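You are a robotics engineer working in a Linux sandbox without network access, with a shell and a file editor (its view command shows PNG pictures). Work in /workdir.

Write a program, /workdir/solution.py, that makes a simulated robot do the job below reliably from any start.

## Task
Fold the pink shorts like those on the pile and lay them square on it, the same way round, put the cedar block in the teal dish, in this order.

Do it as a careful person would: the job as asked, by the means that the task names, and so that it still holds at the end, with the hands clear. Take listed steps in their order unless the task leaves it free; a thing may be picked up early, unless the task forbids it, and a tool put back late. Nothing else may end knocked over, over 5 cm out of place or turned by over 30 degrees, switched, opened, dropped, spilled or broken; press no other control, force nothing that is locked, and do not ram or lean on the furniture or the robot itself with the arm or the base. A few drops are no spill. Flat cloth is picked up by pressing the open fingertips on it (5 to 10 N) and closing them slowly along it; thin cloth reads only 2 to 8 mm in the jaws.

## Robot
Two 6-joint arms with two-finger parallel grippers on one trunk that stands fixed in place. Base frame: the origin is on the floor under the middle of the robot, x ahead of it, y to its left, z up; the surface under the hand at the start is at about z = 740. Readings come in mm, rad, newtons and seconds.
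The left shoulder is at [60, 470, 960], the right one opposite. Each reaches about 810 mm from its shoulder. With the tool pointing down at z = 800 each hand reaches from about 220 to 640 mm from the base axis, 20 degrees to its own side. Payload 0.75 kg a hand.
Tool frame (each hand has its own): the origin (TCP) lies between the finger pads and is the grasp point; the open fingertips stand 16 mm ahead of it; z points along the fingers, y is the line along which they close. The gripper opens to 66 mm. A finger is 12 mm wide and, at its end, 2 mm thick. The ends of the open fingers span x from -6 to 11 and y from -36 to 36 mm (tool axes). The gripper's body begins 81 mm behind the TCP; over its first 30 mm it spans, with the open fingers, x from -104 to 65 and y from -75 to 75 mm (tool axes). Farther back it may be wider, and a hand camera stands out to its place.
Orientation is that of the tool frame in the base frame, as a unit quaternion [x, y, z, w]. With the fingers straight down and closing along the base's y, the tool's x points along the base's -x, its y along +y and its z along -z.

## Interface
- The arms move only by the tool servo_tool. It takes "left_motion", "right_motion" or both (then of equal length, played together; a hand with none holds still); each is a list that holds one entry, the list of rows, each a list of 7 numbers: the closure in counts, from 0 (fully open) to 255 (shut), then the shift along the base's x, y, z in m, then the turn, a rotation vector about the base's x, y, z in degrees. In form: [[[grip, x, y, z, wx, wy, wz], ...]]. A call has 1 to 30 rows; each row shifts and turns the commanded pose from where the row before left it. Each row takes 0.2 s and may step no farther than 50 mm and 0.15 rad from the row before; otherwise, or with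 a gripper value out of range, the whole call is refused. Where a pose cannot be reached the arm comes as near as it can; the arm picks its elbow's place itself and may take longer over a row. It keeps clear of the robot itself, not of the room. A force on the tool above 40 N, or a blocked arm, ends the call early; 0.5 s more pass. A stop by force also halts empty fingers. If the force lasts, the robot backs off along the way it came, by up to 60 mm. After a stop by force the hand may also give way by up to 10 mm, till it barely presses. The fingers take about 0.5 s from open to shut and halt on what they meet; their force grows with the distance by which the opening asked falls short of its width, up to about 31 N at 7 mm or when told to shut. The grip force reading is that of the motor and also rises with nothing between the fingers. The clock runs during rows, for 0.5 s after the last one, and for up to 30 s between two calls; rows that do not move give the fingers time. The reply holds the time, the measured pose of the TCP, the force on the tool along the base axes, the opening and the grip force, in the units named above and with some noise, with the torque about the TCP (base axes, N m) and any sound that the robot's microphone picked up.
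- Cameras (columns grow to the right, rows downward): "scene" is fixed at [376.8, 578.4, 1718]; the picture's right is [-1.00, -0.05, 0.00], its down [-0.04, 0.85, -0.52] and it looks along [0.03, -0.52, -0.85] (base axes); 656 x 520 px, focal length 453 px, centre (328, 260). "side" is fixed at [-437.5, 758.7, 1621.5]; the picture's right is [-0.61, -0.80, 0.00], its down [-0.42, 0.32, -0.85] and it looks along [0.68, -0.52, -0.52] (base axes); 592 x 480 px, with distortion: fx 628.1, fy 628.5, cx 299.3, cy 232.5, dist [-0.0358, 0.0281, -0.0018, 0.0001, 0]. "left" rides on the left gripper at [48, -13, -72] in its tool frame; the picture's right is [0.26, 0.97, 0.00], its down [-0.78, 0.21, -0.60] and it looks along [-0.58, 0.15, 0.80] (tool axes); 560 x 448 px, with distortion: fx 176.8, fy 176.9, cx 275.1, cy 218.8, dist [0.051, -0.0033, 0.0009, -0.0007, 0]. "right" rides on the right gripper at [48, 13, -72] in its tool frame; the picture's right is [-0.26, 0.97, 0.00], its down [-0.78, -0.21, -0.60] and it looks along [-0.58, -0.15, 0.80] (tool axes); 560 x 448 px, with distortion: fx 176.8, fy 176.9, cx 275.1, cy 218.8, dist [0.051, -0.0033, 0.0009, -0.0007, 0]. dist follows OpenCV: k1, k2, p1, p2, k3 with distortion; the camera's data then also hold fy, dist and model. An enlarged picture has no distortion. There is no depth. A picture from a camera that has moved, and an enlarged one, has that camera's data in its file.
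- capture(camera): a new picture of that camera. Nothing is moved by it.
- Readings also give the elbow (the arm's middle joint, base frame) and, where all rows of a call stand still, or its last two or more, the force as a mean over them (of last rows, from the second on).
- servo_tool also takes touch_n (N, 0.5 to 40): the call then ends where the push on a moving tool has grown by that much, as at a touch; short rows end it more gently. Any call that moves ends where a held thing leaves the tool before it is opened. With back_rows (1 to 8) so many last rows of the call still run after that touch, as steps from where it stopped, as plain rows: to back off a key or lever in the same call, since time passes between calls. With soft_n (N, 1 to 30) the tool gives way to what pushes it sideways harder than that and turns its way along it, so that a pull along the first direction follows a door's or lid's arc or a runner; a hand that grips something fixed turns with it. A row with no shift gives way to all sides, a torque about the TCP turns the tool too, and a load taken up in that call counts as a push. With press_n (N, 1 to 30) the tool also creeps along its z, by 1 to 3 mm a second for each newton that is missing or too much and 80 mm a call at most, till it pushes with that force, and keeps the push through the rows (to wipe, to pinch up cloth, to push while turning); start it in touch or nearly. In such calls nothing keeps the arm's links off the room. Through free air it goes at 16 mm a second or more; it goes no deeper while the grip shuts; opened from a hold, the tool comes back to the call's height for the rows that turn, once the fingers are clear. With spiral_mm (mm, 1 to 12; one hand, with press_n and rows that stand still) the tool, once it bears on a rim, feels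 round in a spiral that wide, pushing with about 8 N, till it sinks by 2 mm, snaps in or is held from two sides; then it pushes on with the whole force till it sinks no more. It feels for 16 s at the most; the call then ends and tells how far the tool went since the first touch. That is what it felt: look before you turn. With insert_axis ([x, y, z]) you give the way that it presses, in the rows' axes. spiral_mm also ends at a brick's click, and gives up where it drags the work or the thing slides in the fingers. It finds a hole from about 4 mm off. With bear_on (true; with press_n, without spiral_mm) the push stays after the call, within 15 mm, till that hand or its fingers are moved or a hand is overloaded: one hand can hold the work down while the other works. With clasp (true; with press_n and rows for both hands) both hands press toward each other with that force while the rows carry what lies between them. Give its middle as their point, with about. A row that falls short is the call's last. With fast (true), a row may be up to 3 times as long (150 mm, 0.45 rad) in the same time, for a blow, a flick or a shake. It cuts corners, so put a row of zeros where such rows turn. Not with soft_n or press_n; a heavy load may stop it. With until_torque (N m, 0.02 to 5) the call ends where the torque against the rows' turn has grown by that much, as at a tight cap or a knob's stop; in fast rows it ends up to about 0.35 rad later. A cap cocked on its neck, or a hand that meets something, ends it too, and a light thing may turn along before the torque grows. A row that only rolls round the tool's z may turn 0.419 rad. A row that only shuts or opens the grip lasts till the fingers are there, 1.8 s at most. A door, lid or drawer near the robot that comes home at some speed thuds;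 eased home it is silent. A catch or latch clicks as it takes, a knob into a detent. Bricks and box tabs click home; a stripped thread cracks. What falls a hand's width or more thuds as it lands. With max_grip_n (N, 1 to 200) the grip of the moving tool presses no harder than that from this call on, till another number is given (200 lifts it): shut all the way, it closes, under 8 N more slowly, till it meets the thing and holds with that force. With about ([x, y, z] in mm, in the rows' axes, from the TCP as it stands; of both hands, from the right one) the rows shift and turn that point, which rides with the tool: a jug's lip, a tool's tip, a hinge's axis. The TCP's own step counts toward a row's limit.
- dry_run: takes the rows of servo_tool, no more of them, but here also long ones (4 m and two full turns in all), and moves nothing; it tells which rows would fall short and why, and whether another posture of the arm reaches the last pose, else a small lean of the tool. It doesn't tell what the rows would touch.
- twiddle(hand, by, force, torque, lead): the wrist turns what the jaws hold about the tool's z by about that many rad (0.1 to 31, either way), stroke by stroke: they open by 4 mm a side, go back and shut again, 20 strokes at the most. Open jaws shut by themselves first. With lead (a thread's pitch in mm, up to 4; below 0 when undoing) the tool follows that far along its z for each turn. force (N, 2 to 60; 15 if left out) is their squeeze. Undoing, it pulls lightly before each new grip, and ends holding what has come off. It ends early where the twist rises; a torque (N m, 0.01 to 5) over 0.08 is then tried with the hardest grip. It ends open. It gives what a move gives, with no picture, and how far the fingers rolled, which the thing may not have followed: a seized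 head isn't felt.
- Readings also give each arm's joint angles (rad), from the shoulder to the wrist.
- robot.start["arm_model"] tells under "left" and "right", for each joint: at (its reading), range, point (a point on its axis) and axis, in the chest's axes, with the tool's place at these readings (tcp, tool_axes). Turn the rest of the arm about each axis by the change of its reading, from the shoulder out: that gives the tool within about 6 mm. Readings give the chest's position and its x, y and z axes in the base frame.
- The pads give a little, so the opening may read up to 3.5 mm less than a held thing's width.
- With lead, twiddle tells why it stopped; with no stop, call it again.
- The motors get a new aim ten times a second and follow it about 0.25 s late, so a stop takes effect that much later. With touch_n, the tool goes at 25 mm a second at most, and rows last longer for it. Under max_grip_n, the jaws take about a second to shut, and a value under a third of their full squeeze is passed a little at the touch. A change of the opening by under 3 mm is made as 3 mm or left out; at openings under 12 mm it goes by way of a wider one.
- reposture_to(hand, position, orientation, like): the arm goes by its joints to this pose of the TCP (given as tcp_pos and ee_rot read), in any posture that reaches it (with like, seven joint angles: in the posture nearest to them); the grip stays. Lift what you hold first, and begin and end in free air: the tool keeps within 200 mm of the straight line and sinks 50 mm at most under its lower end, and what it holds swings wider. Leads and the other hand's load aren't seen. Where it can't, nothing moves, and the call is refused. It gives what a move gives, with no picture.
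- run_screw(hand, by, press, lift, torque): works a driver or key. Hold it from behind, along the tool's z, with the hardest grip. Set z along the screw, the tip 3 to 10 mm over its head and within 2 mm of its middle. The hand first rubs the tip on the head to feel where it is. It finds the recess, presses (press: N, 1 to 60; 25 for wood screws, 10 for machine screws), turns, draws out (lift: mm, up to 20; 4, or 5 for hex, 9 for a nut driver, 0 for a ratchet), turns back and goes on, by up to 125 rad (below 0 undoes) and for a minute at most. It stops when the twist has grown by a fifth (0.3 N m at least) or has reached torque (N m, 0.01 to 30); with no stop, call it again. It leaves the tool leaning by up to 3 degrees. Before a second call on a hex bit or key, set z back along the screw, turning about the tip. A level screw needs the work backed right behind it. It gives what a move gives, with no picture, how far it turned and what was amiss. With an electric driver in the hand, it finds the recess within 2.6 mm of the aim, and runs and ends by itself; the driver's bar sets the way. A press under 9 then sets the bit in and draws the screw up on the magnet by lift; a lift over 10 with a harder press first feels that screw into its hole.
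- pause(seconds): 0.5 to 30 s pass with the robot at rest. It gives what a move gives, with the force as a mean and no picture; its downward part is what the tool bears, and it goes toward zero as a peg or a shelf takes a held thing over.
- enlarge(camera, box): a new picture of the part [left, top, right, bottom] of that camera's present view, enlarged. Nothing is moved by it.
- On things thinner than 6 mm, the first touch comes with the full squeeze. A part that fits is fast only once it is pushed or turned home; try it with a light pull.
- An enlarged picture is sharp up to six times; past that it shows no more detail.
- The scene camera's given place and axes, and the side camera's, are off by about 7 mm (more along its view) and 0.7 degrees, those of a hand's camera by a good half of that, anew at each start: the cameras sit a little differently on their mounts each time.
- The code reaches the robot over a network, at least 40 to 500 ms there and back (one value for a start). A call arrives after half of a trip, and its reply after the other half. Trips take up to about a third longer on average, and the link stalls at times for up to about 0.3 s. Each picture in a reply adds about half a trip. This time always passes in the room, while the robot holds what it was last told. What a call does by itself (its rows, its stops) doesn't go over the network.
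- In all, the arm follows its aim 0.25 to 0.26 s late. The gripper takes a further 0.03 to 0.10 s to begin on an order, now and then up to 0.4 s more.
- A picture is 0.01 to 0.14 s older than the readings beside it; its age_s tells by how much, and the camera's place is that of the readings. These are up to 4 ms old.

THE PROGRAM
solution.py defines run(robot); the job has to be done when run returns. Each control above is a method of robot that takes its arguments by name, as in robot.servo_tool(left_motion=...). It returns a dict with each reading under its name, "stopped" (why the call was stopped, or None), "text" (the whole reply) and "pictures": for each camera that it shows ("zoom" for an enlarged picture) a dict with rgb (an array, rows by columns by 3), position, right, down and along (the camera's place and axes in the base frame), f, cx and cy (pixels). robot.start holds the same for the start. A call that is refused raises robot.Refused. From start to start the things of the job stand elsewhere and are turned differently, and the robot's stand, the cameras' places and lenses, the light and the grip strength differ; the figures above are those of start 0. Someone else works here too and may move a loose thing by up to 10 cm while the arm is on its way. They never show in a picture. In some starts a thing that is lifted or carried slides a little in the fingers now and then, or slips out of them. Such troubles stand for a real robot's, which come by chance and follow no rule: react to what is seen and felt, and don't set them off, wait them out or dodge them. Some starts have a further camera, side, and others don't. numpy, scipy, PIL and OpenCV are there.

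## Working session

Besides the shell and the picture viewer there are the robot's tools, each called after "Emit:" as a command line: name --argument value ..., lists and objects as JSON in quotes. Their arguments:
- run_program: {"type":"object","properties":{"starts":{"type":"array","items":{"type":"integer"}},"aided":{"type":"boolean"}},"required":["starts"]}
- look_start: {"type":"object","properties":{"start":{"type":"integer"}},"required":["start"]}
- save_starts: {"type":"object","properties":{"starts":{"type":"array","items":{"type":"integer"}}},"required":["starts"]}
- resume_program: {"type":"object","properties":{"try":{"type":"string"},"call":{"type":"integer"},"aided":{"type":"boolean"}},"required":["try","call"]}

Start 0 reads:
t: 0.0
left_tcp_pos: [350.4, 227.0, 1016.7]
left_ee_rot: [0.001, 1.0, 0.005, -0.006]
left_contact_force: [-0.2, 0.2, 0.1]
left_torque: [-0.02, -0.06, -0.02]
left_grip_width: 65.9
left_grasp_force: 0.1
left_joint angles: [0.696, 0.084, 0.0, 1.613, 0.0, 1.463, 0.695]
left_elbow: [125.0, 416.1, 1254.0]
right_tcp_pos: [395.0, -469.7, 1011.3]
right_ee_rot: [0.0, 1.0, -0.001, -0.007]
right_contact_force: [0.8, 0.2, 0.1]
right_torque: [0.04, 0.03, 0.02]
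right_grip_width: 65.9
right_grasp_force: 0.1
right_joint angles: [0.002, -0.058, 0.0, 1.801, -0.002, 1.412, 0.002]
right_elbow: [101.7, -470.2, 1262.9]
chest position: [-0.1, 0.1, 959.8]
chest axes: [[1.0, 0.0, 0.0], [0.0, 1.0, 0.0], [0.0, 0.0, 1.0]]
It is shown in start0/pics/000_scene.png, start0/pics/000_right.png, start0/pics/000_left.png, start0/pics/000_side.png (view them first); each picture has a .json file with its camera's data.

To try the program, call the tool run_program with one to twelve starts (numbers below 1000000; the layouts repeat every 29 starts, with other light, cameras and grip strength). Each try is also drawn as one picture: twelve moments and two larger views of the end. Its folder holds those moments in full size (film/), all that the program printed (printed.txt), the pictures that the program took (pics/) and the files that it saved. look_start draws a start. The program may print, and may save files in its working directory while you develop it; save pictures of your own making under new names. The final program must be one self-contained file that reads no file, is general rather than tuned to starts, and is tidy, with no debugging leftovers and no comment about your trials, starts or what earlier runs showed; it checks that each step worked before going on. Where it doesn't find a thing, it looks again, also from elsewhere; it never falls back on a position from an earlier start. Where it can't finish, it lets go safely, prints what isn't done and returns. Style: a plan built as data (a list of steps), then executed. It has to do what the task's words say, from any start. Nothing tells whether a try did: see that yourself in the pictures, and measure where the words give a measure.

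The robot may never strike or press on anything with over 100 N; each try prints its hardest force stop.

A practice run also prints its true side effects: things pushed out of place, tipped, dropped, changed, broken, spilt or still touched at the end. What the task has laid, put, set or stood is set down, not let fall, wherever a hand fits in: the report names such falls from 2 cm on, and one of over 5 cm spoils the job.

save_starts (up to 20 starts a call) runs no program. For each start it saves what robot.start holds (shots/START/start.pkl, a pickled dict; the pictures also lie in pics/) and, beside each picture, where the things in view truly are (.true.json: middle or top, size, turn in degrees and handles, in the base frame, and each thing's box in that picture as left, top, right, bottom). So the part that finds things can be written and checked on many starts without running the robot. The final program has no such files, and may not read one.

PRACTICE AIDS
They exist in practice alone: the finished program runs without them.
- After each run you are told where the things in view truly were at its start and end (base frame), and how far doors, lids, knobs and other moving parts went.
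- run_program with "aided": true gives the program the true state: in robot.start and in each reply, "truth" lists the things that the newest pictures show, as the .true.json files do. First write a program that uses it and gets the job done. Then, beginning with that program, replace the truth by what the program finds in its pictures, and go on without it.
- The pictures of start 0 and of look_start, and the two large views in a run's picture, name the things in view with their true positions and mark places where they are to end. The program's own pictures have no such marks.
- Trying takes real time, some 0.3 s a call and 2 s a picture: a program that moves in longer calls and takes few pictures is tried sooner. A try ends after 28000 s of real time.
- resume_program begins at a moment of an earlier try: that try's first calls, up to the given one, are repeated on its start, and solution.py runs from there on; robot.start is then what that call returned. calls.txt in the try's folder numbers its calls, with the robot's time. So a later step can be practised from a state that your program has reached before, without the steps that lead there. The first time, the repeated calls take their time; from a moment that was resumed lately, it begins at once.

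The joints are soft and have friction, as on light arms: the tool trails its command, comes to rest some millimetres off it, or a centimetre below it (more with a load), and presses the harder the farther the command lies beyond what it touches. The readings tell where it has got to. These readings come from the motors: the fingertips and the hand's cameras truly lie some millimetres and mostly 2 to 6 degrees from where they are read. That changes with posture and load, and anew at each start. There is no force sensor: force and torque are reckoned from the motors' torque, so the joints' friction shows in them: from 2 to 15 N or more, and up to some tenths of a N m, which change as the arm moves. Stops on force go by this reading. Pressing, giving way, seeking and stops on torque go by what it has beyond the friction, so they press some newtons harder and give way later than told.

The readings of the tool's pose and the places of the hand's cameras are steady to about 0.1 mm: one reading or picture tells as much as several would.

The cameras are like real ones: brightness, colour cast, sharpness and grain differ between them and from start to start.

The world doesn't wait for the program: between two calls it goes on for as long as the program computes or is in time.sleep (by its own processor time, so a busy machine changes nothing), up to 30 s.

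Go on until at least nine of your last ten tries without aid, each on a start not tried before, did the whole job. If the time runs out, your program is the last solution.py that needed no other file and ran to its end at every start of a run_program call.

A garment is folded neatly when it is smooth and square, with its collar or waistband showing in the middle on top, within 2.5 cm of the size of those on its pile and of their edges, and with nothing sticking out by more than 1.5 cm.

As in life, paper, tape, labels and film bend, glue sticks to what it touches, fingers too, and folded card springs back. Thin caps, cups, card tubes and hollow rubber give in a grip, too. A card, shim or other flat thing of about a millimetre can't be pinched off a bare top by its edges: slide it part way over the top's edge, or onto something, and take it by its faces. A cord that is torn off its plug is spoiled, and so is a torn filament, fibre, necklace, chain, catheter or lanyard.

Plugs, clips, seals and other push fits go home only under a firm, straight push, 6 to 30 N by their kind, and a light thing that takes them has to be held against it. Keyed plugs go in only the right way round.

```bash
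cd /workdir; ls -laR . | head -60; nproc; free -g; python3 -c "import numpy, scipy, cv2, PIL; print(numpy.__version__, scipy.__version__, cv2.__version__, PIL.__version__)"; python3 --version
```

```text
.:
total 16
drwxr-xr-x  4 agent agent 4096 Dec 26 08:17 .
drwxr-xr-x 22 root  root  4096 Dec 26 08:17 ..
drwxr-xr-x  2 agent agent 4096 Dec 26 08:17 pics
drwxr-xr-x  3 agent agent 4096 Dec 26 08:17 start0

./pics:
total 8
drwxr-xr-x 2 agent agent 4096 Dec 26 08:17 .
drwxr-xr-x 4 agent agent 4096 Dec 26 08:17 ..

./start0:
total 12
drwxr-xr-x 3 agent agent 4096 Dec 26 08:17 .
drwxr-xr-x 4 agent agent 4096 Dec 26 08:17 ..
drwxr-xr-x 2 agent agent 4096 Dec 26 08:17 pics

./start0/pics:
total 1448
drwxr-xr-x 2 agent agent   4096 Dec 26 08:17 .
drwxr-xr-x 3 agent agent   4096 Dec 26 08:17 ..
-rw-r--r-- 1 agent agent    273 Jan  1  1970 000_left.json
-rw-r--r-- 1 agent agent 256924 Jan  1  1970 000_left.png
-rw-r--r-- 1 agent agent    276 Jan  1  1970 000_right.json
-rw-r--r-- 1 agent agent 368647 Jan  1  1970 000_right.png
-rw-r--r-- 1 agent agent    194 Jan  1  1970 000_scene.json
-rw-r--r-- 1 agent agent 448287 Jan  1  1970 000_scene.png
-rw-r--r-- 1 agent agent    276 Jan  1  1970 000_side.json
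-rw-r--r-- 1 agent agent 373611 Jan  1  1970 000_side.png
2
               total        used        free      shared  buff/cache   available
Mem:               3           0           3           0           0           3
Swap:              0           0           0
2.3.5 1.16.1 4.12.0 12.3.0
Python 3.13.15
```

View /workdir/start0/pics/000_scene.png

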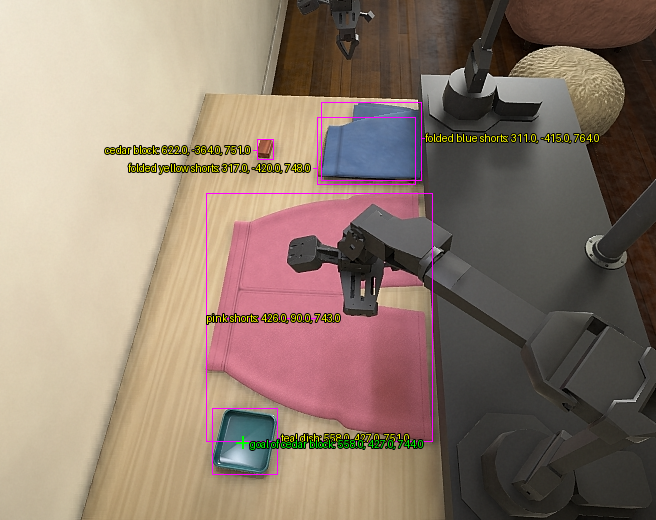

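View /workdir/start0/pics/000_side.png

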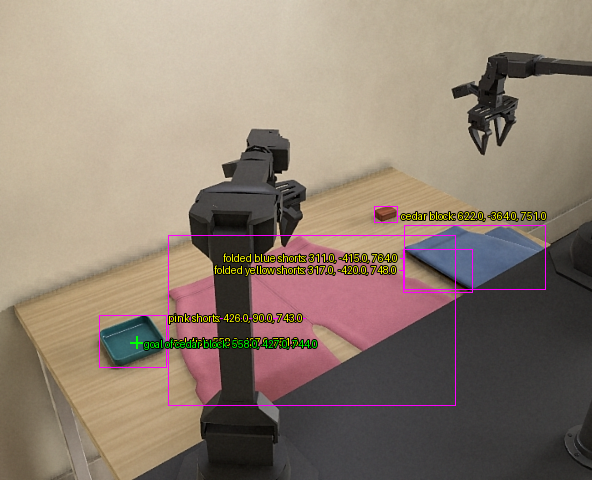

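View /workdir/start0/pics/000_left.png

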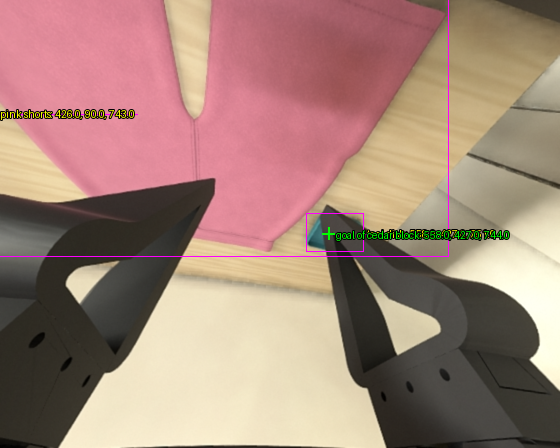

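View /workdir/start0/pics/000_right.png

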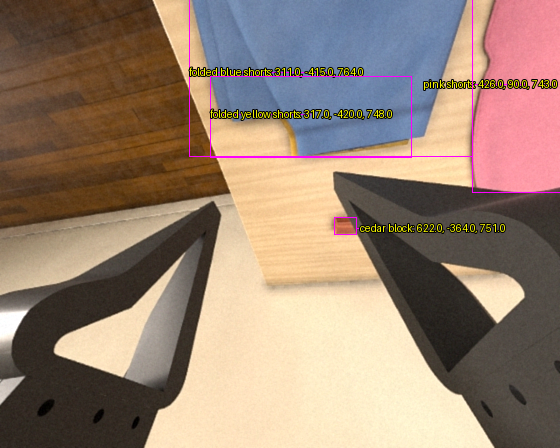

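Emit:
save_starts --starts '[0,1,2,3,4,5,6,7,8,9,10,11,12,13,14,15,16,17,18,19]'

```text
shots/0: start.pkl, pics/000_scene.true.json, pics/000_right.true.json, pics/000_left.true.json, pics/000_side.true.json
shots/1: start.pkl, pics/000_scene.true.json, pics/000_right.true.json, pics/000_left.true.json, pics/000_side.true.json
shots/2: start.pkl, pics/000_scene.true.json, pics/000_right.true.json, pics/000_left.true.json, pics/000_side.true.json
shots/3: start.pkl, pics/000_scene.true.json, pics/000_right.true.json, pics/000_left.true.json, pics/000_side.true.json
shots/4: start.pkl, pics/000_scene.true.json, pics/000_right.true.json, pics/000_left.true.json, pics/000_side.true.json
shots/5: start.pkl, pics/000_scene.true.json, pics/000_right.true.json, pics/000_left.true.json, pics/000_side.true.json
shots/6: start.pkl, pics/000_scene.true.json, pics/000_right.true.json, pics/000_left.true.json, pics/000_side.true.json
shots/7: start.pkl, pics/000_scene.true.json, pics/000_right.true.json, pics/000_left.true.json, pics/000_side.true.json
shots/8: start.pkl, pics/000_scene.true.json, pics/000_right.true.json, pics/000_left.true.json, pics/000_side.true.json
shots/9: start.pkl, pics/000_scene.true.json, pics/000_right.true.json, pics/000_left.true.json, pics/000_side.true.json
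shots/10: start.pkl, pics/000_scene.true.json, pics/000_right.true.json, pics/000_left.true.json, pics/000_side.true.json
shots/11: start.pkl, pics/000_scene.true.json, pics/000_right.true.json, pics/000_left.true.json, pics/000_side.true.json
shots/12: start.pkl, pics/000_scene.true.json, pics/000_right.true.json, pics/000_left.true.json, pics/000_side.true.json
shots/13: start.pkl, pics/000_scene.true.json, pics/000_right.true.json, pics/000_left.true.json, pics/000_side.true.json
shots/14: start.pkl, pics/000_scene.true.json, pics/000_right.true.json, pics/000_left.true.json, pics/000_side.true.json
shots/15: start.pkl, pics/000_scene.true.json, pics/000_right.true.json, pics/000_left.true.json, pics/000_side.true.json
shots/16: start.pkl, pics/000_scene.true.json, pics/000_right.true.json, pics/000_left.true.json, pics/000_side.true.json
shots/17: start.pkl, pics/000_scene.true.json, pics/000_right.true.json, pics/000_left.true.json, pics/000_side.true.json
shots/18: start.pkl, pics/000_scene.true.json, pics/000_right.true.json, pics/000_left.true.json, pics/000_side.true.json
shots/19: start.pkl, pics/000_scene.true.json, pics/000_right.true.json, pics/000_left.true.json, pics/000_side.true.json
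```

```bash
cd /workdir; cat start0/pics/*.json
```

```text
{"position": [301.9, 214.5, 1088.8], "right": [-0.2538, 0.9671, 0.0132], "down": [0.7837, 0.1976, 0.5889], "along": [0.567, 0.1599, -0.8081], "f": 176.8, "cx": 275.1, "cy": 218.8, "fy": 176.9, "dist": [0.051, -0.0033, 0.0009, -0.0007, 0], "model": "radial", "age_s": 0.035}{"position": [347.7, -456.8, 1084.2], "right": [0.2561, 0.9667, -0.0056], "down": [0.7834, -0.2041, 0.587], "along": [0.5662, -0.1548, -0.8095], "f": 176.8, "cx": 275.1, "cy": 218.8, "fy": 176.9, "dist": [0.051, -0.0033, 0.0009, -0.0007, 0], "model": "radial", "age_s": 0.051}{"position": [376.8, 578.4, 1718.0], "right": [-0.9987, -0.0502, 0.0], "down": [-0.0429, 0.8539, -0.5187], "along": [0.026, -0.518, -0.855], "f": 452.9, "cx": 328.0, "cy": 260.0, "age_s": 0.053}{"position": [-437.5, 758.7, 1621.5], "right": [-0.6053, -0.796, 0.0], "down": [-0.4164, 0.3166, -0.8523], "along": [0.6784, -0.5159, -0.5231], "f": 628.1, "cx": 299.3, "cy": 232.5, "fy": 628.5, "dist": [-0.0358, 0.0281, -0.0018, 0.0001, 0], "model": "radial", "age_s": 0.037}
```

Emit:
save_starts --starts '[20,21,22,23,24,25,26,27,28,29,30,31,32,33,34,35,36,37,38,39]'

```text
shots/20: start.pkl, pics/000_scene.true.json, pics/000_right.true.json, pics/000_left.true.json, pics/000_side.true.json
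shots/21: start.pkl, pics/000_scene.true.json, pics/000_right.true.json, pics/000_left.true.json, pics/000_side.true.json
shots/22: start.pkl, pics/000_scene.true.json, pics/000_right.true.json, pics/000_left.true.json, pics/000_side.true.json
shots/23: start.pkl, pics/000_scene.true.json, pics/000_right.true.json, pics/000_left.true.json, pics/000_side.true.json
shots/24: start.pkl, pics/000_scene.true.json, pics/000_right.true.json, pics/000_left.true.json, pics/000_side.true.json
shots/25: start.pkl, pics/000_scene.true.json, pics/000_right.true.json, pics/000_left.true.json, pics/000_side.true.json
shots/26: start.pkl, pics/000_scene.true.json, pics/000_right.true.json, pics/000_left.true.json, pics/000_side.true.json
shots/27: start.pkl, pics/000_scene.true.json, pics/000_right.true.json, pics/000_left.true.json, pics/000_side.true.json
shots/28: start.pkl, pics/000_scene.true.json, pics/000_right.true.json, pics/000_left.true.json, pics/000_side.true.json
shots/29: start.pkl, pics/000_scene.true.json, pics/000_right.true.json, pics/000_left.true.json, pics/000_side.true.json
shots/30: start.pkl, pics/000_scene.true.json, pics/000_right.true.json, pics/000_left.true.json, pics/000_side.true.json
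shots/31: start.pkl, pics/000_scene.true.json, pics/000_right.true.json, pics/000_left.true.json, pics/000_side.true.json
shots/32: start.pkl, pics/000_scene.true.json, pics/000_right.true.json, pics/000_left.true.json, pics/000_side.true.json
shots/33: start.pkl, pics/000_scene.true.json, pics/000_right.true.json, pics/000_left.true.json, pics/000_side.true.json
shots/34: start.pkl, pics/000_scene.true.json, pics/000_right.true.json, pics/000_left.true.json, pics/000_side.true.json
shots/35: start.pkl, pics/000_scene.true.json, pics/000_right.true.json, pics/000_left.true.json, pics/000_side.true.json
shots/36: start.pkl, pics/000_scene.true.json, pics/000_right.true.json, pics/000_left.true.json, pics/000_side.true.json
shots/37: start.pkl, pics/000_scene.true.json, pics/000_right.true.json, pics/000_left.true.json, pics/000_side.true.json
shots/38: start.pkl, pics/000_scene.true.json, pics/000_right.true.json, pics/000_left.true.json, pics/000_side.true.json
shots/39: start.pkl, pics/000_scene.true.json, pics/000_right.true.json, pics/000_left.true.json, pics/000_side.true.json
```

```bash
cd /workdir; ls shots/0 shots/0/pics; cat shots/0/pics/000_scene.true.json; echo; python3 -c "
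import pickle
s=pickle.load(open('shots/0/start.pkl','rb'))
for k,v in s.items():
    if k=='pictures':
        for c,p in v.items(): print(c,{a:(b if a!='rgb' else b.shape) for a,b in p.items()})
    else: print(k,':',v)
"
```

```text
shots/0:
pics
start.pkl

shots/0/pics:
000_left.json
000_left.png
000_left.true.json
000_right.json
000_right.png
000_right.true.json
000_scene.json
000_scene.png
000_scene.true.json
000_side.json
000_side.png
000_side.true.json
{"time_s": 0.0, "things": [{"name": "pink shorts", "centre": [426.0, 90.0, 743.0], "corners": [[668.0, 289.0, 746.0], [188.0, 407.0, 746.0], [188.0, -227.0, 746.0], [667.0, -105.0, 750.0]], "top_z": 757.0, "own_corners": [[188.0, -227.0, 746.0], [188.0, 407.0, 746.0], [668.0, 289.0, 746.0], [667.0, -105.0, 750.0]], "lies_open": 1.0, "neck": [668.0, 90.0, 743.0], "box": [206, 193, 432, 441]}, {"name": "cedar block", "centre": [622.0, -364.0, 751.0], "size": [55.0, 36.0, 22.0], "yaw": 84.0, "tilt": 0, "foot_top_z": [740.0, 762.0], "box": [257, 139, 273, 159]}, {"name": "teal dish", "top": [558.0, 427.0, 744.0], "size": [96.0, 96.0], "yaw": -95.0}, {"name": "folded blue shorts", "centre": [311.0, -415.0, 764.0], "size": [317.0, 278.0, 16.0], "yaw": -91.0, "tilt": 0, "foot_top_z": [756.0, 772.0], "box": [321, 102, 421, 180]}, {"name": "folded yellow shorts", "centre": [317.0, -420.0, 748.0], "size": [317.0, 278.0, 16.0], "yaw": -94.0, "tilt": 0, "foot_top_z": [740.0, 756.0], "box": [317, 117, 415, 184]}, {"name": "teal dish", "centre": [558.0, 427.0, 751.0], "size": [110.0, 110.0, 22.0], "yaw": -95.0, "tilt": 0, "foot_top_z": [740.0, 762.0], "box": [212, 408, 277, 474]}]}
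stopped : None
text : t: 0.0
left_tcp_pos: [350.4, 227.0, 1016.7]
left_ee_rot: [0.001, 1.0, 0.005, -0.006]
left_contact_force: [-0.2, 0.2, 0.1]
left_torque: [-0.02, -0.06, -0.02]
left_grip_width: 65.9
left_grasp_force: 0.1
left_joint angles: [0.696, 0.084, 0.0, 1.613, 0.0, 1.463, 0.695]
left_elbow: [125.0, 416.1, 1254.0]
right_tcp_pos: [395.0, -469.7, 1011.3]
right_ee_rot: [0.0, 1.0, -0.001, -0.007]
right_contact_force: [0.8, 0.2, 0.1]
right_torque: [0.04, 0.03, 0.02]
right_grip_width: 65.9
right_grasp_force: 0.1
right_joint angles: [0.002, -0.058, 0.0, 1.801, -0.002, 1.412, 0.002]
right_elbow: [101.7, -470.2, 1262.9]
chest position: [-0.1, 0.1, 959.8]
chest axes: [[1.0, 0.0, 0.0], [0.0, 1.0, 0.0], [0.0, 0.0, 1.0]]
t : 0.0
left_tcp_pos : [350.4, 227.0, 1016.7]
left_ee_rot : [0.001, 1.0, 0.005, -0.006]
left_contact_force : [-0.2, 0.2, 0.1]
left_torque : [-0.02, -0.06, -0.02]
left_grip_width : 65.9
left_grasp_force : 0.1
left_joint angles : [0.696, 0.084, 0.0, 1.613, 0.0, 1.463, 0.695]
left_elbow : [125.0, 416.1, 1254.0]
right_tcp_pos : [395.0, -469.7, 1011.3]
right_ee_rot : [0.0, 1.0, -0.001, -0.007]
right_contact_force : [0.8, 0.2, 0.1]
right_torque : [0.04, 0.03, 0.02]
right_grip_width : 65.9
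right_grasp_force : 0.1
right_joint angles : [0.002, -0.058, 0.0, 1.801, -0.002, 1.412, 0.002]
right_elbow : [101.7, -470.2, 1262.9]
chest position : [-0.1, 0.1, 959.8]
chest axes : [[1.0, 0.0, 0.0], [0.0, 1.0, 0.0], [0.0, 0.0, 1.0]]
scene {'position': array([ 376.8,  578.4, 1718. ]), 'right': array([-0.9987, -0.0502,  0.    ]), 'down': array([-0.0429,  0.8539, -0.5187]), 'along': array([ 0.026, -0.518, -0.855]), 'f': 452.9, 'cx': 328.0, 'cy': 260.0, 'age_s': 0.053, 'rgb': (520, 656, 3)}
right {'position': array([ 347.7, -456.8, 1084.2]), 'right': array([ 0.2561,  0.9667, -0.0056]), 'down': array([ 0.7834, -0.2041,  0.587 ]), 'along': array([ 0.5662, -0.1548, -0.8095]), 'f': 176.8, 'cx': 275.1, 'cy': 218.8, 'fy': 176.9, 'dist': array([ 0.051 , -0.0033,  0.0009, -0.0007,  0.    ]), 'model': 'radial', 'age_s': 0.051, 'rgb': (448, 560, 3)}
left {'position': array([ 301.9,  214.5, 1088.8]), 'right': array([-0.2538,  0.9671,  0.0132]), 'down': array([0.7837, 0.1976, 0.5889]), 'along': array([ 0.567 ,  0.1599, -0.8081]), 'f': 176.8, 'cx': 275.1, 'cy': 218.8, 'fy': 176.9, 'dist': array([ 0.051 , -0.0033,  0.0009, -0.0007,  0.    ]), 'model': 'radial', 'age_s': 0.035, 'rgb': (448, 560, 3)}
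side {'position': array([-437.5,  758.7, 1621.5]), 'right': array([-0.6053, -0.796 ,  0.    ]), 'down': array([-0.4164,  0.3166, -0.8523]), 'along': array([ 0.6784, -0.5159, -0.5231]), 'f': 628.1, 'cx': 299.3, 'cy': 232.5, 'fy': 628.5, 'dist': array([-0.0358,  0.0281, -0.0018,  0.0001,  0.    ]), 'model': 'radial', 'age_s': 0.037, 'rgb': (480, 592, 3)}
arm_model : {'left': {'at': [0.69639, 0.08395, 0.0, 1.61303, 0.00017, 1.46224, 0.69377], 'range': [[-3.05433, 3.05433], [-1.81514, 1.22173], [0.0, 0.0], [0.03491, 3.10669], [-3.05433, 3.05433], [-1.8326, 2.19911], [-3.05433, 3.05433]], 'point': [[60.0, 470.0, -48.0], [60.0, 470.0, 0.0], [60.0, 470.0, 0.0], [124.8, 415.8, 294.0], [277.0, 288.5, 268.8], [353.1, 224.9, 256.2], [351.7, 226.1, 151.5]], 'axis': [[0.0, 0.0, -1.0], [0.6414, 0.7672, 0.0], [0.0, 0.0, 0.0], [0.6414, 0.7672, 0.0], [-0.7611, 0.6364, 0.1257], [0.6414, 0.7672, -0.0001], [0.0135, -0.0111, 0.9998]], 'slides': [False, False, False, False, False, False, False], 'tcp': [350.5, 227.1, 56.5], 'tool_axes': [[-0.9999, 0.0017, 0.0127], [0.0018, 0.9999, 0.0111], [-0.0127, 0.0111, -0.9999]]}, 'right': {'at': [0.00227, -0.05725, 0.0, 1.80153, -0.00209, 1.41145, 0.00157], 'range': [[-3.05433, 3.05433], [-1.81514, 1.22173], [0.0, 0.0], [0.03491, 3.10669], [-3.05433, 3.05433], [-1.8326, 2.19911], [-3.05433, 3.05433]], 'point': [[60.0, -470.0, -48.1], [60.0, -470.0, 0.0], [60.0, -470.0, 0.0], [102.3, -469.9, 302.9], [299.3, -469.5, 268.4], [397.8, -469.2, 251.1], [396.3, -469.4, 146.4]], 'axis': [[0.0, 0.0, 1.0], [-0.0023, 1.0, 0.0], [0.0, 0.0, 0.0], [-0.0023, 1.0, 0.0], [0.985, 0.0022, -0.1727], [-0.0026, 1.0, -0.002], [-0.0142, -0.0021, -0.9999]], 'slides': [False, False, False, False, False, False, False], 'tcp': [395.0, -469.6, 51.4], 'tool_axes': [[-0.9999, -0.0003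, 0.0134], [-0.0003, 1.0, -0.0021], [-0.0134, -0.0021, -0.9999]]}}
```

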